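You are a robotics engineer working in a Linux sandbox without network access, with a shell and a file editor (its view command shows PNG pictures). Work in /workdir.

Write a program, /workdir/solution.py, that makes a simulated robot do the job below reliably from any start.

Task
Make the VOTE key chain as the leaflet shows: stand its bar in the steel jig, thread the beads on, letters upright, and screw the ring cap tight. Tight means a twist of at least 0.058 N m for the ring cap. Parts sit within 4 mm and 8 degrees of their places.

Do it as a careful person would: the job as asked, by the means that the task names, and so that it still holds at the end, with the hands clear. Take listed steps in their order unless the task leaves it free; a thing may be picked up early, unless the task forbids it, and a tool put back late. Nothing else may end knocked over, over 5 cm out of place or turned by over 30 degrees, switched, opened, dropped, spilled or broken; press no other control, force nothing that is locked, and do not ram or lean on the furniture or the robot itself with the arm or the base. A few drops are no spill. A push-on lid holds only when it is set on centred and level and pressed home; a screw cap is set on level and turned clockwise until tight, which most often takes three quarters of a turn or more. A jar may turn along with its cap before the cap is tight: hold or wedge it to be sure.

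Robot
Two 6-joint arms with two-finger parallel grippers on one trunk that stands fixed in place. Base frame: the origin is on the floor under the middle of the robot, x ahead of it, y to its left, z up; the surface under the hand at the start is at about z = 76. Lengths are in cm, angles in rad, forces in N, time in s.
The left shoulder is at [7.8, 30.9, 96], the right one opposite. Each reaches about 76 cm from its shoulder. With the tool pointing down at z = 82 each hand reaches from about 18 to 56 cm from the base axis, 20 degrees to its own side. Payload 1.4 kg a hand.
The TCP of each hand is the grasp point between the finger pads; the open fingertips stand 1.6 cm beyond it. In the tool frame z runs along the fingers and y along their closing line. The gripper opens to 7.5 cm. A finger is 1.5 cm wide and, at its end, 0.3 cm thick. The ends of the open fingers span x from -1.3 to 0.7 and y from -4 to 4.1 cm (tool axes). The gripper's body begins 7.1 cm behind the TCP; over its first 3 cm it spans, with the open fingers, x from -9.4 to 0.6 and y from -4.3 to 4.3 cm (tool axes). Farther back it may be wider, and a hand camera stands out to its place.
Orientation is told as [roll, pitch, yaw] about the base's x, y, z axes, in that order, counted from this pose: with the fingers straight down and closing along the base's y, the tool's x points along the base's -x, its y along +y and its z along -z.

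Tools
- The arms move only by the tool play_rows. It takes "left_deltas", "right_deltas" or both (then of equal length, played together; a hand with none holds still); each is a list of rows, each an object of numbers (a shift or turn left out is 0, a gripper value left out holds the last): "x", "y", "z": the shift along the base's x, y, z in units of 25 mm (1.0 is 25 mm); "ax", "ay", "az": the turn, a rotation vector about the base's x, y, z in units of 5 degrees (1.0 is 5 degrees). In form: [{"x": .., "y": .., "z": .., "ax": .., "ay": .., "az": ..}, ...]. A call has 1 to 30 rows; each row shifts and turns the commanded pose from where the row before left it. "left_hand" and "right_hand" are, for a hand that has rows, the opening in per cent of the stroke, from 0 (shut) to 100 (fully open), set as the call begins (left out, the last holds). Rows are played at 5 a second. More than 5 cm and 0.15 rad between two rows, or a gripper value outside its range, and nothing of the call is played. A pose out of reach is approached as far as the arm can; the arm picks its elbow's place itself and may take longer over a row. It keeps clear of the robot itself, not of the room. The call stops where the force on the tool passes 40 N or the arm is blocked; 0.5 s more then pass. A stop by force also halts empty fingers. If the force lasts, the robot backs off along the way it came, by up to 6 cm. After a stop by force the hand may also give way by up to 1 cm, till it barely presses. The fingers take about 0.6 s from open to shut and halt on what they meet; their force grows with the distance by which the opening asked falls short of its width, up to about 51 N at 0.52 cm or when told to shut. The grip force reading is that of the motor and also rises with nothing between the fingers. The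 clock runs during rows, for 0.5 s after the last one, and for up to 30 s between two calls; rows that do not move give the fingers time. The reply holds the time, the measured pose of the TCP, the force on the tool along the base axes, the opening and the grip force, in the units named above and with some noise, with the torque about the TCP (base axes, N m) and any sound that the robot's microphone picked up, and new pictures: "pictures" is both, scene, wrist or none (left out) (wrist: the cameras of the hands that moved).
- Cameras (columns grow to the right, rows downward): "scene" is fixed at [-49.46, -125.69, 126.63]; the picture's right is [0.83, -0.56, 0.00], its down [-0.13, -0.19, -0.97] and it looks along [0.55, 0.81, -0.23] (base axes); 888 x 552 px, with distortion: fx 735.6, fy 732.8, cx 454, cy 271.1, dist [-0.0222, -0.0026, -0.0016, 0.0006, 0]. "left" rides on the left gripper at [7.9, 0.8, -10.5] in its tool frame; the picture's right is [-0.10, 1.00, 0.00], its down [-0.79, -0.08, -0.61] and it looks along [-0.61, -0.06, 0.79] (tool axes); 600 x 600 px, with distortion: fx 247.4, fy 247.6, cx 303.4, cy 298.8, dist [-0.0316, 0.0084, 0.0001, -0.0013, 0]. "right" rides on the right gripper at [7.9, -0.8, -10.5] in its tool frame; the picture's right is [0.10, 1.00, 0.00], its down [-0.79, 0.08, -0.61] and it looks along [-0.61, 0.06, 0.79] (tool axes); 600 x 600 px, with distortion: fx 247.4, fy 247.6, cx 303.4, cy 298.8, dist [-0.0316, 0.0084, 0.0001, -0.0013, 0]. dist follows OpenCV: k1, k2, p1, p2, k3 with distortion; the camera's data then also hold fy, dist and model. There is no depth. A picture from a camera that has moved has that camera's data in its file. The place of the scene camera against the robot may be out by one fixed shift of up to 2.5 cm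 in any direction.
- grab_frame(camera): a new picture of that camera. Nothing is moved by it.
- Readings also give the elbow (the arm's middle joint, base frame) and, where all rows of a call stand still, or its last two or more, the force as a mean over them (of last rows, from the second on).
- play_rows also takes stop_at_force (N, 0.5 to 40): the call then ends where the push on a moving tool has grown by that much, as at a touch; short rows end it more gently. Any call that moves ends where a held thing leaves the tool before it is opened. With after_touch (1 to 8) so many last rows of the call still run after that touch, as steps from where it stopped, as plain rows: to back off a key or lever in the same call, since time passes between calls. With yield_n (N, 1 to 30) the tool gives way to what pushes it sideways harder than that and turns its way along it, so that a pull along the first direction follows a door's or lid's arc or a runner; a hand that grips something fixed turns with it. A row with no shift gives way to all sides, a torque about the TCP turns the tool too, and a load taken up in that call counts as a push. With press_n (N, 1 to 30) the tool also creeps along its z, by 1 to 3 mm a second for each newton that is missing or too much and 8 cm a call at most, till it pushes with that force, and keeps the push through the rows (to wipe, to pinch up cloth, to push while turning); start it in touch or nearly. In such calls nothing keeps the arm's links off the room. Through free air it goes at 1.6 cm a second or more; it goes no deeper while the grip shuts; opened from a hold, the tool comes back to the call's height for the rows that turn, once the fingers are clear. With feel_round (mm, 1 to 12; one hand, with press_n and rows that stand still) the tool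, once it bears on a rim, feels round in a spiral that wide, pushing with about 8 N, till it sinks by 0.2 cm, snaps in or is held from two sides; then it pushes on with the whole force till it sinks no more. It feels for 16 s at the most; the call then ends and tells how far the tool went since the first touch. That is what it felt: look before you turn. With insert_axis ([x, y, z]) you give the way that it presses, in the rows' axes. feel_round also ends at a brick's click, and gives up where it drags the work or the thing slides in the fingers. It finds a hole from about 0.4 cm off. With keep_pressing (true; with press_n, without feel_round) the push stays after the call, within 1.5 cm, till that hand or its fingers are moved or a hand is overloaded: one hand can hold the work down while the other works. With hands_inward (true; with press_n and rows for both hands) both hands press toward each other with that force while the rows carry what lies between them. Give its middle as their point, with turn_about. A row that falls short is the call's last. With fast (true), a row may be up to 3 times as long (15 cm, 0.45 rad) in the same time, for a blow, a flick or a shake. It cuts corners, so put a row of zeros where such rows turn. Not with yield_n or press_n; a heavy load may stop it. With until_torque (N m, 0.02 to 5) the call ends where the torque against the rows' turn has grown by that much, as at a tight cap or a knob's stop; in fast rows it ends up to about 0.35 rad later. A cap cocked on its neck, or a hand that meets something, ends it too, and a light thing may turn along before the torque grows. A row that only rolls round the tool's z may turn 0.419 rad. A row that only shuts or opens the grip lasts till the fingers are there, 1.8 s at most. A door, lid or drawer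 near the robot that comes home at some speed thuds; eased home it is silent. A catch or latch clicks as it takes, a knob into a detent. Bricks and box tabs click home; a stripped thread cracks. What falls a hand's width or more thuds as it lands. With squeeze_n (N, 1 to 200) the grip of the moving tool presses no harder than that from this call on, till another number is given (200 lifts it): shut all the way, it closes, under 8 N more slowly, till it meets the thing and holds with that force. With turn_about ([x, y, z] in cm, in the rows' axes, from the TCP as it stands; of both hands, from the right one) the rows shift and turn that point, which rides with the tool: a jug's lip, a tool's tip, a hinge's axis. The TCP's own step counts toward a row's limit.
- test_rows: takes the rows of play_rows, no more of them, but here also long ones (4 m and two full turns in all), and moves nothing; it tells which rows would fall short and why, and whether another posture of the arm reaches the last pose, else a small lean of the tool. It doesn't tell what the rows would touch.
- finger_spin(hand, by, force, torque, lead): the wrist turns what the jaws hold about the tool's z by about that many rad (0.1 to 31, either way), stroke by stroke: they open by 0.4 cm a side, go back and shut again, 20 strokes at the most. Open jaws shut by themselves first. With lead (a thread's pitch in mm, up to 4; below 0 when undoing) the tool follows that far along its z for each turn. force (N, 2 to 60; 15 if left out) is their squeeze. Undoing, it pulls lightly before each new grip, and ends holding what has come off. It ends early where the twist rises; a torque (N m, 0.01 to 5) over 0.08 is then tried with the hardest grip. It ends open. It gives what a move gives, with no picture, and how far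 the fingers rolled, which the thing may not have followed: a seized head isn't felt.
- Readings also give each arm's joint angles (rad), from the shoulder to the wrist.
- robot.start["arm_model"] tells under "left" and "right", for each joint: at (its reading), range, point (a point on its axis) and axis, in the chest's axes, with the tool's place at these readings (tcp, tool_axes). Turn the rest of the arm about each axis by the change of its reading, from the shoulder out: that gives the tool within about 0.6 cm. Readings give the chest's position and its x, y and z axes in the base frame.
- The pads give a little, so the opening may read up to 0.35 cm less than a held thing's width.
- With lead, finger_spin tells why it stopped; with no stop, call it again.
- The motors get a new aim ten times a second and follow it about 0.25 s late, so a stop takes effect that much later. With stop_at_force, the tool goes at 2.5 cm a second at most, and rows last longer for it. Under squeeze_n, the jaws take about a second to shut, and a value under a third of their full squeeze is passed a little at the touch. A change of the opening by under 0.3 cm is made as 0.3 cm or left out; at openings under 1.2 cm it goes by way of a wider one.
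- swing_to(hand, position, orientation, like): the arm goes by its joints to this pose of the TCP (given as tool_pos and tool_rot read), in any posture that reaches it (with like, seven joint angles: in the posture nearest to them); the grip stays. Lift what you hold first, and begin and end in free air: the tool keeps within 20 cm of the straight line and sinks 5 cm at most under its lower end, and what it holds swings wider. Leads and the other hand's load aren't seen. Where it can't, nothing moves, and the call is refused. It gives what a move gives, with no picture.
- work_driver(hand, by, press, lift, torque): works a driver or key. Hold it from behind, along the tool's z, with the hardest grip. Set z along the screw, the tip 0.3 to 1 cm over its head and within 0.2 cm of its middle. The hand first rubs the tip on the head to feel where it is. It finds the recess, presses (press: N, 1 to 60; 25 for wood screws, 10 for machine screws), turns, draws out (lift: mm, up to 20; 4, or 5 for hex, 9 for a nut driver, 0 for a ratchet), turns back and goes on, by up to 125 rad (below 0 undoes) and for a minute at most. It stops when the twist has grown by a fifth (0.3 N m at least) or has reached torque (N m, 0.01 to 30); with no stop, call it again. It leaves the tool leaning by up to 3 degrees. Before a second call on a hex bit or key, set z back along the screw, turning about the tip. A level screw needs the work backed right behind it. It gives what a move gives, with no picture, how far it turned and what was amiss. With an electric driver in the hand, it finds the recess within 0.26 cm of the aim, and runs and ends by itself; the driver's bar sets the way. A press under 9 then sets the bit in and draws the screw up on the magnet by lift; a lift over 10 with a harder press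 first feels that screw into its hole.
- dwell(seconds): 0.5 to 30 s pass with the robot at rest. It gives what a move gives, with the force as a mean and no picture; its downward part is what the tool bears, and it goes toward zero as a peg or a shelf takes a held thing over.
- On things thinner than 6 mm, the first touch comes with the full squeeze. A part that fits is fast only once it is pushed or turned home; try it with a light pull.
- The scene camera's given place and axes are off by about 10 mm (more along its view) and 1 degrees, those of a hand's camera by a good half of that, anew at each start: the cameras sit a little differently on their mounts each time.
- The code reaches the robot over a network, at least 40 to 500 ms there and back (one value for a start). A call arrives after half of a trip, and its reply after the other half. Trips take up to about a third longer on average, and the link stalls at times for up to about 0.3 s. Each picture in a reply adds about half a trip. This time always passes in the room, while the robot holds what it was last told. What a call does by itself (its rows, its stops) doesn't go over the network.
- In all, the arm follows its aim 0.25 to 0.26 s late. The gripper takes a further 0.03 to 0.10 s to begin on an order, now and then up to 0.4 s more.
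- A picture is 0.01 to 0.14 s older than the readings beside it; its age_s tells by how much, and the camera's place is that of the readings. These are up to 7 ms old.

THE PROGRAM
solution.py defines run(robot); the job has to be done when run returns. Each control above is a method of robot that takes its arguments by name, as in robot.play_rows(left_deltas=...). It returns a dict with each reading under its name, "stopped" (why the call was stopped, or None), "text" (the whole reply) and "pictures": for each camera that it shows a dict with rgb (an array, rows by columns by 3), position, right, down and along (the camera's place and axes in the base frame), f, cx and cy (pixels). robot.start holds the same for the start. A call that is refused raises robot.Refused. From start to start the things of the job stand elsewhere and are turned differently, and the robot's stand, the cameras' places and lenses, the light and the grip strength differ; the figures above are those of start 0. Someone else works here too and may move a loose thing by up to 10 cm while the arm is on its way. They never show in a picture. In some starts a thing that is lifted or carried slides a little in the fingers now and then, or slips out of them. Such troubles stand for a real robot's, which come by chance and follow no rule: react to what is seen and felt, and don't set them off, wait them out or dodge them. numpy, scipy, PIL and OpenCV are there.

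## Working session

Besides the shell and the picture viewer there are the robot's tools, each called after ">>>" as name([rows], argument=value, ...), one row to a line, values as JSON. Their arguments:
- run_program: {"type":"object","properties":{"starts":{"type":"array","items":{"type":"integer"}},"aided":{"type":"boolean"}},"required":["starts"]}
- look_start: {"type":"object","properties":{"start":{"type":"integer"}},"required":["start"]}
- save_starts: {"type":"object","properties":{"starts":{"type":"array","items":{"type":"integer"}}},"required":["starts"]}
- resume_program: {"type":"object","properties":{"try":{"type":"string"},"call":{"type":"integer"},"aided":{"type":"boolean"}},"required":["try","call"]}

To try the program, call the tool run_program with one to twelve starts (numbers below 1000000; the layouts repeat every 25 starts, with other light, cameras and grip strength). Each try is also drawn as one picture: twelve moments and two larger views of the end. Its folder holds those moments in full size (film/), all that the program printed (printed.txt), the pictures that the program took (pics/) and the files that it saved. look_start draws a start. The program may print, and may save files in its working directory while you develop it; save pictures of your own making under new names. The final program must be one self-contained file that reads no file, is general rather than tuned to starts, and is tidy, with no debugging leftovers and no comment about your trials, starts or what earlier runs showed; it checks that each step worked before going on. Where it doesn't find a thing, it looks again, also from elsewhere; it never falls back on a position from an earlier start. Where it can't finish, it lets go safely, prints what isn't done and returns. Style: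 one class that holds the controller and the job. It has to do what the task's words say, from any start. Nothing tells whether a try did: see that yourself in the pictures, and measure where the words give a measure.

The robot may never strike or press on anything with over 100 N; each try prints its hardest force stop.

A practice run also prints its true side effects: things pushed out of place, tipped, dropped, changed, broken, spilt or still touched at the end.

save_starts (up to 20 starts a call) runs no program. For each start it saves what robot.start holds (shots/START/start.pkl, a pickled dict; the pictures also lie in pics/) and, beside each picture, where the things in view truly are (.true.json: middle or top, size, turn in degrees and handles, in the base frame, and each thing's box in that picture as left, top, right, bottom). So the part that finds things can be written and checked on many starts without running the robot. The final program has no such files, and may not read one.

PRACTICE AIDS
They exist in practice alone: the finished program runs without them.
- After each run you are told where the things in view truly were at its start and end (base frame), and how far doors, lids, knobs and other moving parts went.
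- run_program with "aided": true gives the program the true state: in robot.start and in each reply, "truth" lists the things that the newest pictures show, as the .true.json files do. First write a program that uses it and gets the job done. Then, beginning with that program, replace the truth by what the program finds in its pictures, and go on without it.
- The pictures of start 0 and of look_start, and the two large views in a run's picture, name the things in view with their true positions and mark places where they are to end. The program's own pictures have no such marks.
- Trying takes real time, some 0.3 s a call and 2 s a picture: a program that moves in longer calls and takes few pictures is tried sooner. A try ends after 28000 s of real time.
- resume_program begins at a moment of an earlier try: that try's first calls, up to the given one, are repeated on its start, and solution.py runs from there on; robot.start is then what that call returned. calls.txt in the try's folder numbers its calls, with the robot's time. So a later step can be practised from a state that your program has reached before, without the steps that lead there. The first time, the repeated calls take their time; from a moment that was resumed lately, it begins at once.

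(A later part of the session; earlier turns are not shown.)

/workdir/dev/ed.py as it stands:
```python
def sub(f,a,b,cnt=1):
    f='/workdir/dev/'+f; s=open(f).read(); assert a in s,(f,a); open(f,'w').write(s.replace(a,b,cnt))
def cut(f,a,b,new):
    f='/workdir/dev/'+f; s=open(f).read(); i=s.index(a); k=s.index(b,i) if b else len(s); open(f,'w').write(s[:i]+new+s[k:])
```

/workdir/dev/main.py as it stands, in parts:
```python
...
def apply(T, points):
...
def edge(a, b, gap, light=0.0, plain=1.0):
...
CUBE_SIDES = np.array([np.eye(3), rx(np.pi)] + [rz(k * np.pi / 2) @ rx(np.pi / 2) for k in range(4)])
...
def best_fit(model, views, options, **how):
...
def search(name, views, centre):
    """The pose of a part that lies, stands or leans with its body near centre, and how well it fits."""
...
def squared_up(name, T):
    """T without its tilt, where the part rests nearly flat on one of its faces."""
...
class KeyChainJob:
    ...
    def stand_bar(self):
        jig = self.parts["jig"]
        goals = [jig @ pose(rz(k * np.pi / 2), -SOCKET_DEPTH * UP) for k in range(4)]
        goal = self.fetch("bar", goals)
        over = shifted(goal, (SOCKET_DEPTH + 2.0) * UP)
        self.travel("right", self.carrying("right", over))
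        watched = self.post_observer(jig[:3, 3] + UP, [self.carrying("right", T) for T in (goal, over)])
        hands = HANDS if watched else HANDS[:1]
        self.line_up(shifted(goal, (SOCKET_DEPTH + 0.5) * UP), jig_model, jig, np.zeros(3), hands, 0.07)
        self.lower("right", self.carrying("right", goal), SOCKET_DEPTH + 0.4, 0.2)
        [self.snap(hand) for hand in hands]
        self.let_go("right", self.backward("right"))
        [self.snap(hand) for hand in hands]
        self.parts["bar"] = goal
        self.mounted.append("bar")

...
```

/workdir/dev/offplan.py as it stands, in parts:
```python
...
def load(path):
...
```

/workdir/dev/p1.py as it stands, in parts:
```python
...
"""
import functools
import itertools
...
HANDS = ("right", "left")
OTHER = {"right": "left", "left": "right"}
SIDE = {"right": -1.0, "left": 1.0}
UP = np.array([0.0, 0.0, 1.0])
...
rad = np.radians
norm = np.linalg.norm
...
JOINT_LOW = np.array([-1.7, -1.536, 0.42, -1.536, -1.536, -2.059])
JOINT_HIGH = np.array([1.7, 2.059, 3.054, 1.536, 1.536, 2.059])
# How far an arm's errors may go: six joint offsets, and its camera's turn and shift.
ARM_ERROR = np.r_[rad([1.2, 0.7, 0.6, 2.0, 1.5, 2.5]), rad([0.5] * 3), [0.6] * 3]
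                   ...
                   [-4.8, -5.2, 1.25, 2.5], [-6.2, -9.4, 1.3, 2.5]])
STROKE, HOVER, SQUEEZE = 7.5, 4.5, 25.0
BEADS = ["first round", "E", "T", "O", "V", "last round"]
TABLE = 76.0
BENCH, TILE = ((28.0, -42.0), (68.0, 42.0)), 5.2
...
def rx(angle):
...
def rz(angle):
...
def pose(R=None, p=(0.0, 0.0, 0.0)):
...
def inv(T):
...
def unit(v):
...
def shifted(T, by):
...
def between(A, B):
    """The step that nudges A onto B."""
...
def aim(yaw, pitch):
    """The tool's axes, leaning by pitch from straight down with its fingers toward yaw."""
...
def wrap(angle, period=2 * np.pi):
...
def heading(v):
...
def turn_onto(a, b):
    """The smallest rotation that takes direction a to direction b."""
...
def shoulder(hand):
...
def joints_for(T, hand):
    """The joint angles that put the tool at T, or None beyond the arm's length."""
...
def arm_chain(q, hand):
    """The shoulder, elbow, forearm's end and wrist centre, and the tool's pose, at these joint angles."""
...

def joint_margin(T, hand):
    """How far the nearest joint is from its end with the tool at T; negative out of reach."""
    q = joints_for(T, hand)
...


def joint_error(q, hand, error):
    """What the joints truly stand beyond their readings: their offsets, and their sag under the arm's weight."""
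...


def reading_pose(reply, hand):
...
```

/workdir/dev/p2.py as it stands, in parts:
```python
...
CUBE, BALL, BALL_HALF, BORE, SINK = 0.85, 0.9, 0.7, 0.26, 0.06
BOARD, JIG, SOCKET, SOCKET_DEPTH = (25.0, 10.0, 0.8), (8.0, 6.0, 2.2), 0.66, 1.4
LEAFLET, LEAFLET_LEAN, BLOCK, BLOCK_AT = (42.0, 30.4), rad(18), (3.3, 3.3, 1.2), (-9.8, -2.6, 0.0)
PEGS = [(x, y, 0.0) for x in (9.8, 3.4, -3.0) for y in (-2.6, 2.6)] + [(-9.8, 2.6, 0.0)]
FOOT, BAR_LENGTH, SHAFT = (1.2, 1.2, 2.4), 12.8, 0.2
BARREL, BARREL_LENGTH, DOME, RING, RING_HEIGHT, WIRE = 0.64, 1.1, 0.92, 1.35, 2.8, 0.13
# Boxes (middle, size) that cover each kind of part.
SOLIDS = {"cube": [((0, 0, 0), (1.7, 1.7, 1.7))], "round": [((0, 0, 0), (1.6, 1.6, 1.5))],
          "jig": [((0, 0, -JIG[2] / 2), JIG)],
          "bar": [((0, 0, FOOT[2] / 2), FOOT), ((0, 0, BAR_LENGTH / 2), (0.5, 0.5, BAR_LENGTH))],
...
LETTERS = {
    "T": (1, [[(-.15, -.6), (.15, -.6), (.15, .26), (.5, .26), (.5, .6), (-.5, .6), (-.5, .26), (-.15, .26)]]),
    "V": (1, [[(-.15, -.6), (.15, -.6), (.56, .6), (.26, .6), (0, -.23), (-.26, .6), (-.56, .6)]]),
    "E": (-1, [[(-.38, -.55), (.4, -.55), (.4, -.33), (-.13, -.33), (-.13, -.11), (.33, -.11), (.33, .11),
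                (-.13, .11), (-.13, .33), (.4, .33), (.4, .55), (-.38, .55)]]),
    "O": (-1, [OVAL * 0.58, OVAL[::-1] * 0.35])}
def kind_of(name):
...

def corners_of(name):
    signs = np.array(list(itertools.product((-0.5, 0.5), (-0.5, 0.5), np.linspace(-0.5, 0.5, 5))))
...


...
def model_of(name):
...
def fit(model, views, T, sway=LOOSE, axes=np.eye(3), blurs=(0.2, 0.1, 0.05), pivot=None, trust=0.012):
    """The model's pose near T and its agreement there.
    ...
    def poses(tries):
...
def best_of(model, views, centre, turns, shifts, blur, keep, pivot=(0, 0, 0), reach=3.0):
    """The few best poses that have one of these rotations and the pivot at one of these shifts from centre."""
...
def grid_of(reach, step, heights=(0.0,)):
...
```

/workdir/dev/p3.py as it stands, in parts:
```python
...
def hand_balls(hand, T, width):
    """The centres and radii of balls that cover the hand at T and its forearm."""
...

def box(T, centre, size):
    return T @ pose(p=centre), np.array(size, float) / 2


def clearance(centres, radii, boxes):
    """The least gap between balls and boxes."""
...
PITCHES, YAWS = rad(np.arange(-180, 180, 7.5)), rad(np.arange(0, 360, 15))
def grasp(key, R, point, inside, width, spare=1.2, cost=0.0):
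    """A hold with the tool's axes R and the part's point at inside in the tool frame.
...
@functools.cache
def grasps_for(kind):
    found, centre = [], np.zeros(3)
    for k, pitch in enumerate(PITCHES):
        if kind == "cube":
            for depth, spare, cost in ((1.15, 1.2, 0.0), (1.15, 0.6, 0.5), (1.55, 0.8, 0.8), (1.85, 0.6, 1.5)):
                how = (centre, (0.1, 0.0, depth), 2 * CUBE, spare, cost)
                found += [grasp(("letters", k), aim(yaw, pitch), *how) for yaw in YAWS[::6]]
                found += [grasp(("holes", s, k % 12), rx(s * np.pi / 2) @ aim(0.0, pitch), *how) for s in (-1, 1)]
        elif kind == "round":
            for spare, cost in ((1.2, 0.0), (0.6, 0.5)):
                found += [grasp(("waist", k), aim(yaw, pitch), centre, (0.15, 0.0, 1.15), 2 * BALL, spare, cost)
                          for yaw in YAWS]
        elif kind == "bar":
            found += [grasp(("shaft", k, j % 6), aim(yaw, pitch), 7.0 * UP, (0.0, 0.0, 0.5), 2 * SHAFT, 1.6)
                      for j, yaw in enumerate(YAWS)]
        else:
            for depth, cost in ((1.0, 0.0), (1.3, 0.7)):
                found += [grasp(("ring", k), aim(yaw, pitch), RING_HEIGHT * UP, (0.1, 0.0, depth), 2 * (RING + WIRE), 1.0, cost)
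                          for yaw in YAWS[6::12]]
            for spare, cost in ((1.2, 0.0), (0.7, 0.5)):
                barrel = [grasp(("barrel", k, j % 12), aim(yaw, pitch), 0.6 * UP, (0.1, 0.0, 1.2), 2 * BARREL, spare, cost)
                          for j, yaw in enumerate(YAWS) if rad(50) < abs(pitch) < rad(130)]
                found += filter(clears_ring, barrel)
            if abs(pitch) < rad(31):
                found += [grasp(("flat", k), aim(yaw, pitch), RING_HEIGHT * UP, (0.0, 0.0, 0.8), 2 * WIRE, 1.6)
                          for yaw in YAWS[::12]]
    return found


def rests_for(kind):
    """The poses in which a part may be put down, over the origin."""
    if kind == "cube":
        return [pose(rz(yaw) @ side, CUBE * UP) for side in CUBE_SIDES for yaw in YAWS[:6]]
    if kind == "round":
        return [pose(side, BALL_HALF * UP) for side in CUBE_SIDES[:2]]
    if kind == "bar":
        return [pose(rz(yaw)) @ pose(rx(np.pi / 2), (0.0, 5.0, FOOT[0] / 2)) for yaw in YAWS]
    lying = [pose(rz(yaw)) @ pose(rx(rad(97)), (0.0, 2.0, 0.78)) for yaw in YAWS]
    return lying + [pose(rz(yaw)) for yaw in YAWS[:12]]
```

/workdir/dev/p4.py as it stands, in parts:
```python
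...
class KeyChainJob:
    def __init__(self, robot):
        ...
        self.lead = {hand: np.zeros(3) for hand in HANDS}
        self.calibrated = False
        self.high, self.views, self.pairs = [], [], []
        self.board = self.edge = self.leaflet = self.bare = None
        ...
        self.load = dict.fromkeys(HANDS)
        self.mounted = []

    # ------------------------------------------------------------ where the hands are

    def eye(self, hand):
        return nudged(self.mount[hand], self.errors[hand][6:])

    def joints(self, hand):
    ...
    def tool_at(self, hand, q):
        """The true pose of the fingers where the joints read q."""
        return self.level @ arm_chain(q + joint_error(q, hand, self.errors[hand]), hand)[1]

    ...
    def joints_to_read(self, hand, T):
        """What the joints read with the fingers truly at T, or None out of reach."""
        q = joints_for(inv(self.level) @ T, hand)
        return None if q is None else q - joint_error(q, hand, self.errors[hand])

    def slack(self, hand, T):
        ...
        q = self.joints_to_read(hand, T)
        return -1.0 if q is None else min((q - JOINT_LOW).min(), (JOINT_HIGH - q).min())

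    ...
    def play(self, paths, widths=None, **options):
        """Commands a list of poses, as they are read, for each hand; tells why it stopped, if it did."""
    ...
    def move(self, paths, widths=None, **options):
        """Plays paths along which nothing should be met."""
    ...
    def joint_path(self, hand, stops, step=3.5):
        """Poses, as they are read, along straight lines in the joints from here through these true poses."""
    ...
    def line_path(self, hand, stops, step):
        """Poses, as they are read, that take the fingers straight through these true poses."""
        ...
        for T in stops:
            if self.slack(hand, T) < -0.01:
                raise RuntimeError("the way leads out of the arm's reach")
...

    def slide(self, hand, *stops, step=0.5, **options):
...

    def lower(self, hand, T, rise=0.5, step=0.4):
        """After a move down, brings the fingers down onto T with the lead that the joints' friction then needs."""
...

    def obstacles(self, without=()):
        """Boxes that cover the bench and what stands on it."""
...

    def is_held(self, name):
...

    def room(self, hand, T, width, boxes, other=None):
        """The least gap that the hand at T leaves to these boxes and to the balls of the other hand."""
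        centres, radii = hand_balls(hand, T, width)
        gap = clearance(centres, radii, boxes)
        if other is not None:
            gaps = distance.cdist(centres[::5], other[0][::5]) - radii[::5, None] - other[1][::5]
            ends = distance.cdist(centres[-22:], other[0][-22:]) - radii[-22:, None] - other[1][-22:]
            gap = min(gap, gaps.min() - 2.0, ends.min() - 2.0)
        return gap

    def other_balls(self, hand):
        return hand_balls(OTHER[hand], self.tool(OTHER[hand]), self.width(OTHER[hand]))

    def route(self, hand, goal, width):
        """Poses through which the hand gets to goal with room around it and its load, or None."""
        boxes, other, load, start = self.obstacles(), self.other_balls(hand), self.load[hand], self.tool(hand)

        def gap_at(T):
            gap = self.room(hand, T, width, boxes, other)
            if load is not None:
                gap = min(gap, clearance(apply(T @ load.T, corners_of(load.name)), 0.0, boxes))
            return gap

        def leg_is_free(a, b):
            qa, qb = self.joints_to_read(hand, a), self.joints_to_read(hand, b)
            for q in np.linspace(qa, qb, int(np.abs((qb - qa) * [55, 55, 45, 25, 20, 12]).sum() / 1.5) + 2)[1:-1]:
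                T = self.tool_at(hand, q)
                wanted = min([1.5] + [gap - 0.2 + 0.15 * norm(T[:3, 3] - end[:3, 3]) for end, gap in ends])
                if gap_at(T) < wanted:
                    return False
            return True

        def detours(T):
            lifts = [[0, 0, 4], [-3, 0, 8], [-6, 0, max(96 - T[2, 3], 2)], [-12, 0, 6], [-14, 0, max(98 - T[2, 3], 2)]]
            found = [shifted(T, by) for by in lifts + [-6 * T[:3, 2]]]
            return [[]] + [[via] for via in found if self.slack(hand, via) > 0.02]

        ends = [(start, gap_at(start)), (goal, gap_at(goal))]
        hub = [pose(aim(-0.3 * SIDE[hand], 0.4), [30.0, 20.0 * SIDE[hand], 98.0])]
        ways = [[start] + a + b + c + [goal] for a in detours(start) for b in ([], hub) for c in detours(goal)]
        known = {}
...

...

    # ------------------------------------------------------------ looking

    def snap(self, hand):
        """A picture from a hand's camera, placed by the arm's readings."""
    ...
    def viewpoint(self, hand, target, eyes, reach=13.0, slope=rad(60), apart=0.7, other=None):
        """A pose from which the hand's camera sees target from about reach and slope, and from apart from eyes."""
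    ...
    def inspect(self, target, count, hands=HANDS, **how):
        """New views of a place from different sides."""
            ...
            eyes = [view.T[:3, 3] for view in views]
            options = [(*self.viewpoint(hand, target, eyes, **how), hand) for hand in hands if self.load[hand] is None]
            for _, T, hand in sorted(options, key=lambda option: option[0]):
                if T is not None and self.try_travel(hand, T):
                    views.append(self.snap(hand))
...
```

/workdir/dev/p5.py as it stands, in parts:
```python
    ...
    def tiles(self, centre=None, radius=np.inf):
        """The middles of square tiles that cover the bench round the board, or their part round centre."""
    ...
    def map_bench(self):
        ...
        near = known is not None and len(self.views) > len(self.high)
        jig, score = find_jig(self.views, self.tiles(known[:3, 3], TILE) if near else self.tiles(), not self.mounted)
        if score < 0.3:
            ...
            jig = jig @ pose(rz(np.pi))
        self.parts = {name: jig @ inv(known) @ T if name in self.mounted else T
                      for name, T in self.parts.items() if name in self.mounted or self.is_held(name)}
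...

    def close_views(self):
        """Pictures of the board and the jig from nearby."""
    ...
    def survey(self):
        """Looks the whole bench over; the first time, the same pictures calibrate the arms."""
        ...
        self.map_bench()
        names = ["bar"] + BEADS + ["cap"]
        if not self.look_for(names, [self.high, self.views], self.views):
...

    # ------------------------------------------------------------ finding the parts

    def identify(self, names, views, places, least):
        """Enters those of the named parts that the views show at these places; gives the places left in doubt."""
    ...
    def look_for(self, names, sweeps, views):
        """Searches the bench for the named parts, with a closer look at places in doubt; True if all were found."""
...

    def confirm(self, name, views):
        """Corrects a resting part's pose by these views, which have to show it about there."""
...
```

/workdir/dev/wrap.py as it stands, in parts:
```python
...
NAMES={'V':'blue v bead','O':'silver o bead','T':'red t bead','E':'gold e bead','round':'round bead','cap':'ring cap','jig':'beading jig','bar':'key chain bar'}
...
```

```bash
cd /workdir
grep TRUTH runs/011_start0/log.txt | tail -1 | tr '|' '\n'; cat > tmp/t.py <<'E'
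import sys,json; sys.path.insert(0,'/workdir/dev')
from offplan import *
for s in range(25):
    j=load(s); tt={}
    for f in glob.glob('/workdir/shots/%d/pics/*.true.json'%s):
        d=json.load(open(f)); d=d if isinstance(d,list) else d.get('things',d)
        for t in d: tt[t['name']]=t
    out=[]
    for n in 'ETOV':
        if n in j.parts and NAMES[n] in tt:
            a=np.degrees(np.arccos(j.parts[n][2,2].clip(-1,1))); b=tt[NAMES[n]].get('tilt',0)
            if n=='O': a=min(a,180-a)
            if abs(a-b)>6: out.append('%s %.0f/%s'%(n,a,b))
    T=j.parts['cap']; L=lambda p:apply(inv(j.leaflet),p)[0]
    print(s,out,'cap tilt %.0f roll %.0f z %.2f'%(np.degrees(np.arccos(T[2,2])),np.degrees(np.arcsin(T[2,0])),T[2,3]),'near leaflet',[(n,round(-L(P[:3,3]),1)) for n,P in j.parts.items() if L(P[:3,3])>-2.6 and abs(apply(inv(j.leaflet),P[:3,3])[1])<23],'edge %.0f'%(j.edge[0,3]))
E
python3 tmp/t.py | sed 's/np.float64//g'
```

```text
 243  511.4 c 75.8     TRUTH jig[ 38.4 -24.1  77.1] y35.0 t0 err[-0.6  0.3  0. ] dyaw-1 tilt0 
 bar[ 38.4 -24.1  83.2] y-55.0 t0 err[-0.6  0.3  0. ] dyaw-1 tilt0 
 first round[ 38.4 -24.1  79.9] y-150.0 t0 err[-0.6  0.3 -0. ] dyaw-26 tilt0 
 E[ 38.4 -24.1  81.4] y-141.0 t0 err[-0.6  0.3  0.2] dyaw-5 tilt0 
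 T[ 38.5 -24.1  83.1] y-145.0 t0 err[-1.6  0.3 -0.2] dyaw-1 tilt0 
 O[ 38.5 -24.1  84.8] y36.0 t0 err[-1.6  0.3 -0.8] dyaw-2 tilt0 
 V[ 38.4 -24.1  86.5] y-146.0 t0 err[-0.6  0.3 -1.2] dyaw0 tilt0 
 last round[ 38.5 -24.1  88.1] y120.0 t0 err[-1.6  0.3 -2. ] dyaw4 tilt0
0 [] cap tilt 92 roll -21 z 76.68 near leaflet [('cap', (1.3))] edge 30
1 [] cap tilt 91 roll -24 z 76.83 near leaflet [] edge 37
2 [] cap tilt 109 roll -26 z 77.87 near leaflet [('last round', (2.3))] edge 41
3 [] cap tilt 100 roll 3 z 76.88 near leaflet [('last round', (1.0))] edge 35
4 [] cap tilt 97 roll -9 z 77.61 near leaflet [] edge 36
5 [] cap tilt 91 roll 29 z 76.71 near leaflet [] edge 35
6 [] cap tilt 106 roll -9 z 77.77 near leaflet [('E', (1.3))] edge 31
7 [] cap tilt 0 roll 0 z 76.83 near leaflet [] edge 30
8 [] cap tilt 97 roll -10 z 77.62 near leaflet [] edge 35
9 [] cap tilt 93 roll -19 z 76.80 near leaflet [] edge 35
10 [] cap tilt 89 roll 24 z 76.73 near leaflet [] edge 36
11 [] cap tilt 96 roll -12 z 76.85 near leaflet [] edge 31
12 [] cap tilt 97 roll -8 z 77.65 near leaflet [] edge 37
13 [] cap tilt 80 roll -6 z 76.68 near leaflet [('cap', (1.6))] edge 36
14 [] cap tilt 113 roll -11 z 77.93 near leaflet [('last round', (2.5)), ('E', (2.6))] edge 37
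15 [] cap tilt 82 roll 1 z 76.67 near leaflet [] edge 41
16 [] cap tilt 79 roll -6 z 76.64 near leaflet [('cap', (1.7))] edge 35
17 [] cap tilt 99 roll 10 z 77.60 near leaflet [('first round', (2.5))] edge 41
18 [] cap tilt 106 roll -3 z 77.72 near leaflet [] edge 41
19 [] cap tilt 75 roll -1 z 76.55 near leaflet [] edge 32
20 [] cap tilt 110 roll 7 z 77.61 near leaflet [] edge 34
21 [] cap tilt 96 roll 8 z 77.58 near leaflet [] edge 41
22 [] cap tilt 99 roll -1 z 77.64 near leaflet [('O', (1.4)), ('last round', (2.1))] edge 40
23 [] cap tilt 100 roll -3 z 76.81 near leaflet [] edge 41
24 [] cap tilt 95 roll 0 z 77.66 near leaflet [] edge 40
```

```bash
cd /workdir/dev; mkdir -p old; cp p*.py old/; cat > /tmp/e.py <<'E'
from ed import *
# ---- p1
sub('p1.py','''# How far an arm's errors''','''# How much the way to a joint's lower end counts: a nearly straight elbow has little reach left.
LOW_WEIGHT = np.array([1.0, 1.0, 0.35, 1.0, 1.0, 1.0])
# How far an arm's errors''')
sub('p1.py','''STROKE, HOVER, SQUEEZE = 7.5, 4.5, 25.0
BEADS = ["first round", "E", "T", "O", "V", "last round"]
''','''STROKE, HOVER, STANDOFF, SQUEEZE, TWIST = 7.5, 4.5, 0.7, 25.0, 0.08
BEADS = ["first round", "E", "T", "O", "V", "last round"]
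ORDER = ["bar"] + BEADS + ["cap"]
''')
cut('p1.py','def joint_margin','def joint_error','')
# ---- p2
sub('p2.py','''BARREL, BARREL_LENGTH, DOME, RING, RING_HEIGHT, WIRE = 0.64, 1.1, 0.92, 1.35, 2.8, 0.13
''','''BARREL, BARREL_LENGTH, DOME, RING, RING_HEIGHT, WIRE = 0.64, 1.1, 0.92, 1.35, 2.8, 0.13
# How deep the cap sinks over the bar's tip before its thread takes, and the thread's length and pitch.
CAP_MOUTH, THREAD, PITCH = 0.55, 0.28, 0.07
''')
sub('p2.py','''"round": [((0, 0, 0), (1.6, 1.6, 1.5))]''','''"round": [((0, 0, 0), (1.6, 1.6, 1.4))]''')
sub('p2.py','''def corners_of(name):''','''def half_height(name):
    return CUBE if name in LETTERS else BALL_HALF


def seat_height(name):
    """How high a part's frame belongs over the underside of the bar."""
    if name not in BEADS:
        return 0.0 if name == "bar" else BAR_LENGTH - CAP_MOUTH
    return FOOT[2] + sum(2 * half_height(bead) for bead in BEADS[:BEADS.index(name)]) + half_height(name)


def corners_of(name):''')
# ---- p3
cut('p3.py','''def grasps_for(kind):''',None,'''def grasps_for(kind):
    found, centre = [], np.zeros(3)
    for k, pitch in enumerate(PITCHES):
        if kind == "cube":
            for depth, spare, cost in ((1.15, 1.2, 0.0), (1.15, 0.6, 0.5), (1.55, 0.8, 0.8), (1.85, 0.6, 1.5)):
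                how = (centre, (0.1, 0.0, depth), 2 * CUBE, spare, cost)
                found += [grasp(("letters", k), aim(yaw, pitch), *how) for yaw in YAWS[::6]]
                found += [grasp(("holes", s, k % 12), rx(s * np.pi / 2) @ aim(0.0, pitch), *how) for s in (-1, 1)]
        elif kind == "round":
            for spare, cost in ((1.2, 0.0), (0.6, 0.5)):
                found += [grasp(("waist", k), aim(yaw, pitch), centre, (0.15, 0.0, 1.15), 2 * BALL, spare, cost)
                          for yaw in YAWS]
        elif kind == "bar":
            found += [grasp(("shaft", k, j % 6), aim(yaw, pitch), 7.0 * UP, (0.0, 0.0, 0.5), 2 * SHAFT, 1.6)
                      for j, yaw in enumerate(YAWS)]
        elif rad(70) < abs(pitch) < rad(130):
            for (j, yaw), (spare, cost) in itertools.product(enumerate(YAWS), ((1.2, 0.0), (0.6, 0.5))):
                heights = [grasp(("barrel", k, j % 12), aim(yaw, pitch), height * UP, (0.1, 0.0, 1.2), 2 * BARREL, spare, cost)
                           for height in (0.6, 0.45, 0.3)]
                found += list(filter(clears_ring, heights))[:1]
        elif rad(-10) < pitch < rad(50):
            found += [grasp(("ring flat", k), aim(yaw, pitch), RING_HEIGHT * UP, (0.0, 0.0, 0.8), 2 * WIRE, 1.6)
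                      for yaw in YAWS[::12]]
            found += [grasp(("ring edges", k), aim(yaw, pitch), RING_HEIGHT * UP, (0.0, 0.0, 0.8), 2 * (RING + WIRE))
                      for yaw in YAWS[6::12]]
    return found


def rests_for(kind):
    """The poses in which a part may be put down, over the origin."""
    if kind == "cube":
        return [pose(rz(yaw) @ side, CUBE * UP) for side in CUBE_SIDES for yaw in YAWS[:6]]
    if kind == "round":
        return [pose(side, BALL_HALF * UP) for side in CUBE_SIDES[:2]]
    if kind == "bar":
        return [pose(rz(yaw)) @ pose(rx(np.pi / 2), (0.0, 5.0, FOOT[0] / 2)) for yaw in YAWS]
    return [pose(rz(yaw)) @ pose(rx(rad(tilt)) @ rz(rad(roll)), (0.0, 1.0, height)) for yaw in YAWS[::2]
            for tilt, roll, height in ((98, 0, 0.8), (91, 24, 0.7), (91, -24, 0.7))]
''')
sub('p3.py','''def box(T, centre, size):''','''def thinned(centres, radii):
    """These balls without most of the mere points among them."""
    keep = (radii > 0) | (np.arange(len(radii)) % 5 == 0)
    return centres[keep], radii[keep]


def box(T, centre, size):''')
# ---- p4
sub('p4.py','''        self.calibrated = False
''','''        self.bias = {hand: np.zeros(3) for hand in HANDS}
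        self.calibrated = False
''')
sub('p4.py','''        self.mounted = []
''','''        self.mounted = []
        self.placed = 0
        self.turned = 0.0
        self.tight = False
        self.attempt = None
        self.setbacks = collections.Counter()
''')
sub('p1.py','import functools','import collections\nimport functools')
sub('p4.py','''        return self.level @ arm_chain(q + joint_error(q, hand, self.errors[hand]), hand)[1]''',
'''        return shifted(self.level @ arm_chain(q + joint_error(q, hand, self.errors[hand]), hand)[1], self.bias[hand])''')
sub('p4.py','''q = joints_for(inv(self.level) @ T, hand)''','''q = joints_for(inv(self.level) @ shifted(T, -self.bias[hand]), hand)''')
sub('p4.py','''min((q - JOINT_LOW).min(), (JOINT_HIGH - q).min())''','''min(((q - JOINT_LOW) * LOW_WEIGHT).min(), (JOINT_HIGH - q).min())''')
sub('p4.py','''if self.slack(hand, T) < -0.01:''','''if self.slack(hand, T) < -0.02:''')
cut('p4.py','    def lower(self','    def obstacles','''    def lower(self, hand, T, rise=0.6, step=0.3):
        """After a move down, brings the fingers down onto T with the lead that the joints' friction then needs."""
        behind = self.command[hand][:3, 3] - reading_pose(self.reply, hand)[:3, 3]
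        self.lead[hand] = np.clip(0.3 * self.lead[hand] + 0.7 * behind, -0.4, 0.4)
        self.slide(hand, shifted(T, rise * UP), T, step=step)

''')
cut('p4.py','    def room(self','    # ------------------------------------------------------------ looking','''    def room(self, hand, T, width, boxes, other=None):
        """The least gap that the hand at T and its load leave to these boxes and to the balls of the other hand."""
        centres, radii = self.balls(hand, T, width)
        gap = clearance(centres, radii, boxes)
        if other is not None:
            centres, radii = thinned(centres, radii)
            gap = min(gap, (distance.cdist(centres, other[0]) - radii[:, None] - other[1]).min() - 2.0)
        return gap

    def balls(self, hand, T, width):
        centres, radii = hand_balls(hand, T, width)
        if (load := self.load[hand]) is None:
            return centres, radii
        corners = apply(T @ load.T, corners_of(load.name))
        return np.vstack([centres, corners]), np.r_[radii, np.full(len(corners), 0.01)]

    def other_balls(self, hand):
        return thinned(*self.balls(OTHER[hand], self.tool(OTHER[hand]), self.width(OTHER[hand])))

    def route(self, hand, goal, width):
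        """Poses through which the hand gets to goal with room around it and its load, or None."""
        boxes, other, start = self.obstacles(), self.other_balls(hand), self.tool(hand)
        ends = [(T, self.room(hand, T, width, boxes, other)) for T in (start, goal)]
        if ends[1][1] < 0:
            return None

        def leg_is_free(a, b):
            qa, qb = self.joints_to_read(hand, a), self.joints_to_read(hand, b)
            for q in np.linspace(qa, qb, int(np.abs((qb - qa) * [55, 55, 45, 25, 20, 12]).sum() / 1.5) + 2)[1:-1]:
                T = self.tool_at(hand, q)
                wanted = min([1.5] + [gap - 0.2 + 0.15 * norm(T[:3, 3] - end[:3, 3]) for end, gap in ends])
                if self.room(hand, T, width, boxes, other) < wanted:
                    return False
            return True

        def detours(T):
            high = max(95 - T[2, 3], 2)
            lifts = [[0, 0, 4], [-3, 0, 8], [-2, 0, high], [-7, 0, high], [-6, 0, 3], [-12, 0, 6], [-14, 0, high + 2]]
            found = [shifted(T, by) for by in lifts + [-6 * T[:3, 2]]]
            return [[]] + [[via] for via in found if self.slack(hand, via) > 0.02]

        def length(way):
            """Ways that carry a part out over the floor count as longer."""
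            places = np.array([T[:3, 3] for T in way])
            beyond = np.maximum(1.0 - apply(inv(self.edge), places)[:, 0], 0.0).sum()
            return norm(np.diff(places, axis=0), axis=1).sum() + 5.0 * beyond * (self.load[hand] is not None)

        hubs = [[], [pose(aim(-0.3 * SIDE[hand], 0.4), [30.0, 20.0 * SIDE[hand], 98.0])]]
        ways = [[start] + a + b + c + [goal] for a, b, c in itertools.product(detours(start), hubs, detours(goal))]
        known = {}
        for way in sorted(ways, key=length):
            for a, b in zip(way, way[1:]):
                if (id(a), id(b)) not in known:
                    known[id(a), id(b)] = leg_is_free(a, b)
                if not known[id(a), id(b)]:
                    break
            else:
                return way[1:]
        return None

    def try_travel(self, hand, goal, width=None):
        """Takes a hand to goal through free air, sending the other hand aside if need be; False with no free way."""
        self.bias[hand] = np.zeros(3)
        if self.slack(hand, goal) < 0:
            return False
        span = max(self.width(hand), width or 0.0)
        if width is not None and width < span - 0.5 and self.room(hand, goal, span, self.obstacles()) < 1.5:
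            self.grip(hand, width)
            span = width
        if self.room(hand, goal, span, [], self.other_balls(hand)) < 1.0 or (way := self.route(hand, goal, span)) is None:
            self.park(OTHER[hand])
            way = self.route(hand, goal, span)
        if way is not None:
            self.move({hand: self.joint_path(hand, way)}, None if width is None else {hand: width})
        return way is not None

    def travel(self, hand, goal, width=None):
        if not self.try_travel(hand, goal, width):
            raise RuntimeError("no free way for the %s hand" % hand)

    def park(self, hand):
        goal = pose(aim(0.0, 0.35), [30.0, 42.0 * SIDE[hand], 97.0])
        if norm(self.tool(hand)[:3, 3] - goal[:3, 3]) > 2:
            way = self.route(hand, goal, self.width(hand))
            if way is not None:
                self.move({hand: self.joint_path(hand, way)})

    def withdraw(self, hand, length=4.0):
        """Draws a hand straight out from among the things, the way that leaves it most room."""
        T, boxes, other = self.tool(hand), self.obstacles(), self.other_balls(hand)
        level = unit(np.cross(T[:3, 1], UP))

        def freedom(way):
            stops = [shifted(T, share * length * way) for share in (0.1, 0.25, 0.45, 0.7, 1.0)]
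            if self.slack(hand, stops[-1]) < 0:
                return -np.inf
            gaps = np.array([self.room(hand, stop, self.width(hand), boxes, other) for stop in stops])
            return np.minimum(gaps, 2.0).sum() + 20 * min(gaps.min(), 0.3)

        ways = [UP, -T[:3, 2], level, -level, unit(UP - level), unit(UP + level), unit(-T[:3, 2] - level)]
        self.slide(hand, shifted(T, length * max(ways, key=freedom)), step=0.7)

''')
sub('p4.py','''for hand in hands if self.load[hand] is None]''','''for hand in hands]''')
sub('p4.py','''            for _, T, hand in sorted(options, key=lambda option: option[0]):
                if T is not None''','''            for _, T, hand in sorted(options, key=lambda option: option[0] + 2 * (self.load[option[2]] is not None)):
                if T is not None''')
# ---- p5
sub('p5.py','''self.tiles(), not self.mounted)''','''self.tiles(), not self.placed)''')
cut('p5.py','''        self.parts = {name: jig @ inv(known)''','''    def close_views''','''        stack = ORDER[:self.placed]
        self.parts = {name: jig @ inv(known) @ T if name in stack else T
                      for name, T in self.parts.items() if name in stack or self.is_held(name)}
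        self.parts["jig"] = jig
        self.identify(["bar"], self.views, [apply(self.board, BLOCK_AT + 1.5 * UP)], 0.3)

''')
cut('p5.py','''        names = ["bar"] + BEADS + ["cap"]''','''    # ------------------------------------------------------------ finding the parts''','''        if self.placed > len(self.mounted):
            name = ORDER[self.placed - 1]
            if not self.check_seated(name, []):
                self.placed -= 1
                del self.parts[name]
        if not self.look_for(ORDER, [self.high, self.views], self.views):
            board, views = apply(inv(self.edge), self.board[:3, 3]), []
            for side in (22, 14, 6, -2, -10, -20, -30):
                views += self.inspect(apply(self.edge, board + (0.0, side, 0.0)), 3, reach=19.0)
            self.look_for(ORDER, [views], views)

''')
sub('p5.py','''    def confirm(self, name, views):''','''    def find_again(self, name):
        """Has a fresh look, from three sides, at a part that was put down."""
        place = apply(self.parts[name], {"cap": 0.7, "bar": 1.2}.get(name, 0.0) * UP)
        views = self.inspect(place, 3)
        T, score = search(kind_of(name) if name not in LETTERS else name, views, place) if len(views) > 1 else (None, 0.0)
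        if score < 0.36:
            raise RuntimeError("the %s isn't where it was put down" % name)
        self.parts[name] = squared_up(name, T)

    def confirm(self, name, views):''')
sub('p5.py','''search(kind_of(name) if name not in LETTERS else name, views, place)''','''search(name, views, place)''')
E
python3 /tmp/e.py
cat > p6.py <<'E'

    # ------------------------------------------------------------ planning

    def effort(self, hand, T, opening, boxes, rise):
        """How awkward it is for a hand to come down onto T from that far over it; None where it can't."""
        slack = self.slack(hand, T)
        if slack < 0.04 or (slack := min(slack, self.slack(hand, shifted(T, rise * UP)))) < 0.04:
            return None
        centres, radii = hand_balls(hand, T, opening)
        if (floor := clearance(centres, radii, boxes[:2])) < -0.1 or (gap := clearance(centres, radii, boxes[2:])) < -0.1:
            return None
        low = clearance(centres + 0.5 * UP, radii, boxes[:2])
        grazing = 40 * (max(0.02 - floor, 0.0) + max(0.1 - gap, 0.0))
        pitch = np.arctan2(-T[2, 0], -T[2, 2])
        posture = min(1.5 * (pitch - 0.4) ** 2, 2.0) + 4 * T[2, 1] ** 2
        return 0.08 / slack + 0.25 / max(gap, 0.1) + 0.3 / max(low, 0.1) + grazing + posture

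    def holds_at(self, name, T, hands, boxes, rise, plain=True, known=None):
        """For each hand and kind of hold, the cost and the grasp that take or leave the part at T best."""
        found, known = {}, {} if known is None else known
        for option in grasps_for(kind_of(name)):
            up = T[2, :3] @ option.T[:3, :3]
            if up[2] > 0.2 or abs(up[1]) > 0.6 or (plain and option.cost):
                continue
            tool = T @ option.T
            for key in itertools.product(hands, [option.key]):
                extra = option.cost + 4.0 * self.setbacks[name, key]
                if key in found and found[key][0] < extra + 2.0:
                    continue
                mark = (key[0], option.opening, (tool[:3].round(2) + 0.0).tobytes())
                if mark not in known:
                    known[mark] = self.effort(key[0], tool, option.opening, boxes, rise)
                if known[mark] is not None and known[mark] + extra < found.get(key, (np.inf,))[0]:
                    found[key] = (known[mark] + extra, option)
        return found

    def spots(self, name):
        """Free places to put a part down: handy for the right hand, for the left, for both, and near the part."""
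        reach = norm(corners_of(name), axis=1).max() if name in ("bar", "cap") else 0.0
        places = [np.r_[x, y, TABLE] for x, y, room in self.bare if room >= 2.5 + 0.4 * reach]
        places += [apply(self.board, (x, 0.0, 0.0)) for x in (-6.0, -3.0, 0.2, 3.4, 6.6, 9.8) if reach < 6]
        boxes = self.obstacles([name])
        boxes = boxes[2:5] + boxes[5 + len(PEGS):]
        gaps = np.array([min(clearance(place[None] + UP, 0.0, boxes), 7.0) for place in places])
        places, gaps = np.array(places)[gaps > 2.6 + 0.4 * reach], gaps[gaps > 2.6 + 0.4 * reach]
        far = {hand: np.abs(norm(places[:, :2] - shoulder(hand)[:2], axis=1) - 35) for hand in HANDS}
        near = norm(places - self.parts[name][:3, 3], axis=1)
        costs = (far["right"] + 0.1 * near, far["left"] + 0.3 * near, np.maximum(*far.values()), far["right"] + near)
        return [places[k] for k in {int(np.argmin(cost - 1.5 * gaps)) for cost in costs}]

    def plan(self, name, goals, rise, hands):
        """The next move that brings a part to a goal, a pose with its cost, in one of these hands.

        It names a hand, its grasp, where to take the part and whether that is the goal or a rest on the way.
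        """
        boxes, onward = self.obstacles([name]), {}
        for T, extra in goals:
            for key, (cost, option) in self.holds_at(name, T, hands, boxes, rise).items():
                if cost + extra < onward.get(key, (np.inf,))[0]:
                    onward[key] = (cost + extra, T, option, True)
        first = {(hand, load.grasp.key): (0.0, load.grasp) for hand, load in self.load.items() if load is not None}
        first = first or self.holds_at(name, self.parts[name], HANDS, boxes, hover_for(name), False)

        def best(holds):
            return min([(cost + onward[key][0], key) for key, (cost, _) in holds.items() if key in onward],
                       default=(np.inf, None))

        if best(first)[0] > 7.5:
            known = {}
            rests = [shifted(T, spot) for spot in self.spots(name) for T in rests_for(kind_of(name))]
            rests = [(T, self.holds_at(name, T, HANDS, boxes, hover_for(name), True, known)) for T in rests]
            for T, holds in rests * 3:
                rest_cost = best(holds)[0] + 3.0
                for key, (cost, option) in holds.items():
                    if cost + rest_cost < onward.get(key, (np.inf,))[0]:
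                        onward[key] = (cost + rest_cost, T, option, False)
        key = best(first)[1]
        if key is None:
            raise RuntimeError("no way to take the %s" % name)
        (_, T, there, final), here = onward[key], first[key][1]
        return Record(key=key, grasp=here, to=pose(T[:3, :3] @ there.T[:3, :3] @ here.T[:3, :3].T, T[:3, 3]), final=final)

    # ------------------------------------------------------------ taking and leaving parts

    def grip(self, hand, width, **options):
        self.move({hand: [self.command[hand]]}, {hand: width}, **options)

    def holds(self, hand):
        """Whether the fingers stand as wide as their load is."""
        width = self.load[hand].grasp.width
        return max(width - 0.45, 0.4 * width) < self.width(hand) < width + 0.3

    def held_pose(self, hand):
        return self.tool(hand) @ self.load[hand].T

    def carrying(self, hand, T):
        """The tool's pose that has the held part at T."""
        return T @ inv(self.load[hand].T)

    def see_load(self, hand, views):
        """Corrects the held part's pose in the hand, where it may have slid, by views that have to show it there."""
        load, tool = self.load[hand], self.tool(hand)
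        axes = np.c_[tool[:3, 0], tool[:3, 1], tool[:3, 2]]
        turn = {"bar": (0.008, 0.015, 0.008), "round": (0.02, 0.04, 0.02)}.get(kind_of(load.name), (0.015, 0.04, 0.015))
        look = functools.partial(fit, model_of(load.name), views, tool @ load.T, axes=axes, pivot=load.grasp.point)
        T, score = look(sway=turn + (0.08, 0.06, 0.08), blurs=(0.1, 0.05), trust=0.03)
        slid, slid_score = look(sway=(turn[0], 0.2, turn[2], 0.3, 0.06, 0.3), trust=0.03)
        if slid_score > score + 0.06:
            T, score = slid, slid_score
        if not self.holds(hand) or score < 0.18:
            raise RuntimeError("the %s isn't in the fingers as it should be" % load.name)
        load.T = inv(tool) @ T
        self.parts[load.name] = T

    def take_hold(self, name, hand, option):
        """Comes down onto a part from the height where its camera checks it, and shuts the fingers on it."""
        self.slide(hand, shifted(self.parts[name] @ option.T, 2.0 * UP), step=0.7)
        self.confirm(name, [self.snap(hand)])
        goal = self.parts[name] @ option.T
        self.lower(hand, goal, 1.6, 0.4)
        if norm(between(self.tool(hand), goal)[3:]) > 0.15:
            self.lower(hand, goal)
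        self.grip(hand, 0.0, squeeze_n=SQUEEZE)
        T = inv(self.tool(hand)) @ self.parts[name]
        self.load[hand] = Record(name=name, grasp=option, T=shifted(T, [0.0, -apply(T, option.point)[1], 0.0]))
        if not self.holds(hand):
            self.let_go(hand)
            raise RuntimeError("the fingers missed the %s" % name)

    def pick(self, name, hand, option):
        hover = hover_for(name) * UP
        self.travel(hand, shifted(self.parts[name] @ option.T, hover), option.opening)
        self.confirm(name, [self.snap(hand)])
        self.slide(hand, shifted(self.parts[name] @ option.T, hover - 0.5 * UP))
        self.take_hold(name, hand, option)
        self.slide(hand, shifted(self.tool(hand), 3.0 * UP))
        self.see_load(hand, [self.snap(hand)])

    def let_go(self, hand, T=None):
        """Opens the fingers, leaving their load at T or where it is, and draws them off."""
        load = self.load[hand]
        self.parts[load.name], self.load[hand] = self.held_pose(hand) if T is None else T, None
        self.grip(hand, max(load.grasp.width, self.width(hand)) + min(load.grasp.opening - load.grasp.width, 0.9))
        self.withdraw(hand)

    def put_down(self, hand, T):
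        self.travel(hand, shifted(self.carrying(hand, T), 3.0 * UP))
        self.slide(hand, shifted(self.carrying(hand, T), 1.5 * UP))
        self.see_load(hand, [self.snap(hand)])
        self.lower(hand, self.carrying(hand, T), 1.2)
        self.let_go(hand, T)

    def fetch(self, name, goals, rise, hands=HANDS[:1]):
        """Gets a part into a hand, held so that it can come down onto one of the goals; tells the hand and the goal."""
        for _ in range(6):
            if name not in self.parts:
                raise RuntimeError("the %s is not to be found" % name)
            step = self.plan(name, goals, rise, hands)
            hand, self.attempt = step.key[0], (name, step.key)
            if self.load[hand] is None:
                self.pick(name, hand, step.grasp)
            if step.final:
                return hand, step.to
            self.put_down(hand, step.to)
            self.find_again(name)
        raise RuntimeError("the %s could not be turned the right way" % name)
E
cat > p7.py <<'E'

    # ------------------------------------------------------------ working at the jig

    def post_observer(self, hand, target, working):
        """Stands the other hand where it sees target from the side, clear of this one at these poses."""
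        balls = [thinned(*self.balls(hand, T, 3.0)) for T in working]
        keep_off = tuple(np.concatenate(part) for part in zip(*balls))
        eye = (working[0] @ self.eye(hand))[:3, 3]
        T = self.viewpoint(OTHER[hand], target, [eye], reach=15.0, slope=rad(25), apart=1.4, other=keep_off)[1]
        way = None if T is None else self.route(OTHER[hand], T, self.width(OTHER[hand]))
        if way is None:
            self.park(OTHER[hand])
        else:
            self.move({OTHER[hand]: self.joint_path(OTHER[hand], way)})
        return way is not None

    def misplacement(self, view, mark, sway):
        """The shift that makes a view show a mark just where it is thought to be, or None if it doesn't show it."""
        place = apply(mark.T, mark.point)
        sight = unit(place - view.T[:3, 3])
        across = unit(np.cross(UP, sight))
        axes = np.c_[across, np.cross(sight, across), sight]
        found, score = fit(mark.model, [view], mark.T, (0.0, 0.0, 0.01, sway, 0.6 * sway, 0.0), axes,
                           (0.2, 0.1, 0.05)[sway < 0.2:], mark.point, 0.04)
        return place - apply(found, mark.point) if score > 0.22 else None

    def sight_load(self, hand, mark, watched):
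        """Finds out where the held part truly is against a mark: by the hand's own camera, then from the side."""
        own = self.snap(hand)
        self.see_load(hand, [own])
        shift = self.misplacement(own, mark, 0.12 if hand == "right" or self.bias[hand].any() else 0.25)
        if shift is None:
            raise RuntimeError("the jig is no longer where it was")
        self.bias[hand], own.T = self.bias[hand] + shift, shifted(own.T, shift)
        if watched and (shift := self.misplacement(side := self.snap(OTHER[hand]), mark, 0.25)) is not None:
            side.T, load, held = shifted(side.T, shift), self.load[hand], self.held_pose(hand)
            depth = turn_onto(UP, apply(held, load.grasp.point) - own.T[:3, 3])
            seen, score = fit(model_of(load.name), [side], held, (0.0, 0.0, 0.0, 0.0, 0.0, 0.15), depth, (0.15, 0.08), trust=0.03)
            if score > 0.2:
                shift = seen[:3, 3] - held[:3, 3]
                self.bias[hand], own.T = self.bias[hand] + shift, shifted(own.T, shift)
                self.see_load(hand, [own, side])

    def feed(self, hand, mouth, end, mark, push, least, within):
        """Lines the held part up over mouth, its pose where it meets its mate, and gets it in by least or more."""
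        over, standing = (shifted(mouth, rise * UP) for rise in (STANDOFF + 1.3, STANDOFF))
        self.travel(hand, self.carrying(hand, over))
        watched = self.post_observer(hand, apply(mark.T, mark.point) + 0.5 * UP,
                                     [self.carrying(hand, T) for T in (standing, over, end)])
        for _ in range(3):
            self.slide(hand, self.carrying(hand, over), self.carrying(hand, standing), step=0.4)
            for _ in range(4):
                self.sight_load(hand, mark, watched)
                off = between(self.held_pose(hand), standing)
                if norm(off[3:5]) < within and abs(off[5]) < 0.35 and norm(off[:3]) < rad(3):
                    break
                self.lower(hand, self.carrying(hand, standing))
            self.lower(hand, self.carrying(hand, shifted(mouth, -push * UP)), push + STANDOFF - 0.1, 0.2)
            if self.held_pose(hand)[2, 3] < mouth[2, 3] - least:
                self.placed = len(self.mounted) + 1
                return watched
        self.slide(hand, self.carrying(hand, over))
        raise RuntimeError("the %s won't go into place" % self.load[hand].name)

    def leave(self, hand, seat, watched):
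        """Lets the held part go into its seat and checks that it is there."""
        name = self.load[hand].name
        self.let_go(hand, seat)
        if not self.check_seated(name, [self.snap(eye) for eye in [hand] + [OTHER[hand]] * watched]):
            raise RuntimeError("the %s is not to be seen in its place" % name)

    def check_seated(self, name, views):
        """Counts a part as mounted if these views, or else new ones, show it in its seat, and notes its turn there."""
        seat = self.parts[name]
        model = functools.partial(bar_model, SOCKET_DEPTH) if name == "bar" else model_of(name)
        turns = {"cube": np.arange(-30, 46, 15), "cap": np.arange(-75, 91, 15)}.get(kind_of(name), [0])
        for _ in range(2):
            if len(views) > 1:
                options = best_of(model, views, seat[:3, 3], [seat[:3, :3] @ rz(rad(turn)) for turn in turns],
                                  grid_of(0.15, 0.15), 0.12, 2, reach=14.0 if name == "bar" else 5.0)
                T, score = best_fit(model, views, options, sway=(0.01, 0.01, 0.12, 0.12, 0.12, 0.15), trust=0.03)
                if score > 0.25 and norm(T[:3, 3] - seat[:3, 3]) < 0.5:
                    if len(turns) > 1:
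                        self.parts[name] = seat @ pose(rz(heading((inv(seat) @ T)[:3, 0])))
                    self.mounted.append(name)
                    return True
            views = self.inspect(seat[:3, 3] + 2.0 * UP * (name == "bar"), 3, reach=14.0, slope=rad(30), apart=1.0)
        return False

    def bar_tip(self):
        """The bar's tip as a mark to line parts up with."""
        below = BEADS[:len(self.mounted) - 1]
        covered = max([BAR_LENGTH - 5.0] + [seat_height(name) + half_height(name) for name in below])
        return Record(model=functools.partial(bar_model, FOOT[2], covered=covered), T=self.parts["bar"], point=BAR_LENGTH * UP)

    # ------------------------------------------------------------ the steps of the job

    def stand_bar(self):
        jig = self.parts["jig"]
        goals = [(jig @ pose(rz(yaw), -SOCKET_DEPTH * UP), 0.0) for yaw in YAWS[::6]]
        hand, seat = self.fetch("bar", goals, SOCKET_DEPTH + STANDOFF + 1.3)
        socket = Record(model=jig_model, T=jig, point=np.zeros(3))
        watched = self.feed(hand, shifted(seat, SOCKET_DEPTH * UP), seat, socket, SOCKET_DEPTH, SOCKET_DEPTH - 0.5, 0.07)
        self.leave(hand, seat, watched)

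    def thread(self, name):
        bar, lowest, mouth = self.parts["bar"], seat_height(name) + 0.25, BAR_LENGTH + half_height(name)
        sides = CUBE_SIDES[:1] if name in ("V", "T", "E") else CUBE_SIDES[:2]
        turns = [rz(yaw) @ side for side in sides for yaw in (YAWS[::6] if name in LETTERS else YAWS)]
        drops = [drop for drop in (0.0, 1.5, 3.0) if drop == 0 or lowest + drop < mouth - 4.0]
        goals = [(bar @ pose(R, (lowest + drop) * UP), drop * (0.6 if name in LETTERS else 0.2)) for R in turns for drop in drops]
        hand, end = self.fetch(name, goals, bar[2, 3] + mouth + STANDOFF + 1.3)
        mouth, seat = (pose(end[:3, :3], apply(bar, height * UP)) for height in (mouth, seat_height(name)))
        watched = self.feed(hand, mouth, end, self.bar_tip(), 1.1, 0.6, 0.1)
        self.slide(hand, self.carrying(hand, end), step=0.4)
        self.leave(hand, seat, watched)

    def set_cap(self):
        """Sets the cap on the bar's tip, where it rests by itself."""
        bar = self.parts["bar"]
        goals = [(bar @ pose(rz(yaw), (BAR_LENGTH - 0.35) * UP), 0.0) for yaw in YAWS]
        hand, end = self.fetch("cap", goals, STANDOFF + 1.7, HANDS)
        mouth, seat = (pose(end[:3, :3], apply(bar, height * UP)) for height in (BAR_LENGTH, seat_height("cap")))
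        watched = self.feed(hand, mouth, end, self.bar_tip(), CAP_MOUTH + 0.15, 0.25, 0.1)
        self.leave(hand, seat, watched)

    def longest_stroke(self):
        """The grasp on the ring from which the right hand turns the cap best, and by how many degrees."""
        cap, boxes, found = self.parts["cap"], self.obstacles(["cap"]), []
        for option in grasps_for("cap"):
            if option.key[0] != "barrel" and (cost := self.effort("right", cap @ option.T, option.opening, boxes, 3.5)):
                def reaches(turn):
                    T = cap @ pose(rz(-rad(turn))) @ option.T
                    return (min(self.slack("right", T), self.slack("right", shifted(T, 2.5 * UP))) > 0.03
                            and self.room("right", T, option.opening, boxes) > 0.8)

                arc = max(itertools.takewhile(reaches, range(0, 181, 10)), default=0)
                found.append((arc - 5 * cost - 25 * (option.key[0] == "ring edges"), arc, option))
        _, arc, option = max(found, key=lambda stroke: stroke[0] if stroke[1] >= 20 else -np.inf, default=(0, 0, None))
        if arc < 20:
            raise RuntimeError("the cap can't be turned where the jig stands")
        return option, arc

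    def twist(self, cap, start, end):
        """Turns the held cap clockwise from start to end degrees beyond that pose; tells where the torque stopped it."""
        stops = [self.carrying("right", cap @ pose(rz(-rad(turn)), -0.2 * UP)) for turn in np.arange(start + 5, end + 1, 5)]
        why = self.play({"right": self.line_path("right", stops, 0.5)}, until_torque=TWIST)
        if why and "torque" not in why:
            raise RuntimeError("a turn was cut short: %s" % why)
        return np.degrees(wrap(-heading((inv(cap) @ self.held_pose("right"))[:3, 0]) - np.pi / 2)) + 90 if why else None

    def screw_cap(self):
        """Screws the cap down stroke by stroke, until it twice refuses to turn on."""
        self.park("left")
        for _ in range(40):
            option, arc = self.longest_stroke()
            cap = self.parts["cap"]
            self.attempt = ("cap", ("right", option.key))
            self.travel("right", shifted(cap @ option.T, 3.5 * UP), option.opening)
            self.take_hold("cap", "right", option)
            cap = pose(rz(heading(self.parts["cap"][:3, 0])), cap[:3, 3])
            self.load["right"].T = inv(cap @ option.T) @ cap
            stop = self.twist(cap, 0, arc)
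            if stop is not None and stop < arc - 20:
                again = self.twist(cap, stop, arc)
                self.tight = again is not None and again < stop + 15
                stop = again
            turn = rad(arc if stop is None else stop)
            self.turned += turn
            depth = min(PITCH * self.turned / (2 * np.pi), THREAD)
            self.let_go("right", pose(cap[:3, :3] @ rz(-turn), apply(self.parts["bar"], (seat_height("cap") - depth) * UP)))
            if self.tight:
                return
        raise RuntimeError("the cap doesn't get tight")

    # ------------------------------------------------------------ the whole job

    def recover(self):
        """After a trouble, lets go of what is on the jig or lost, and gets both hands into free air."""
        self.setbacks[self.attempt] += 1
        self.attempt = None
        for hand, load in self.load.items():
            if load is not None and load.name in ORDER[:self.placed]:
                self.let_go(hand, pose(self.held_pose(hand)[:3, :3], self.seat_place(load.name)))
            elif load is not None and not self.holds(hand):
                self.load[hand] = None
                del self.parts[load.name]
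            if self.leaflet is not None and self.room(hand, self.tool(hand), self.width(hand), self.obstacles()) < 1.5:
                self.withdraw(hand)

    def work(self):
        self.survey()
        for name in ORDER[len(self.mounted):]:
            if name == "bar":
                self.stand_bar()
            elif name == "cap":
                self.set_cap()
            else:
                self.thread(name)
        if not self.tight:
            self.screw_cap()
E
cat > /tmp/e.py <<'E'
from ed import *
sub('p3.py','def rests_for(kind):','''def hover_for(name):
    """From how far over its grasp a hand comes down onto a part."""
    return HOVER + 3.5 * (name == "bar")


def rests_for(kind):''')
E
python3 /tmp/e.py; bash build.sh
```

```text
Traceback (most recent call last):
  File "/tmp/e.py", line 1, in <module>
    from ed import *
ModuleNotFoundError: No module named 'ed'
Traceback (most recent call last):
  File "/tmp/e.py", line 1, in <module>
    from ed import *
ModuleNotFoundError: No module named 'ed'
```

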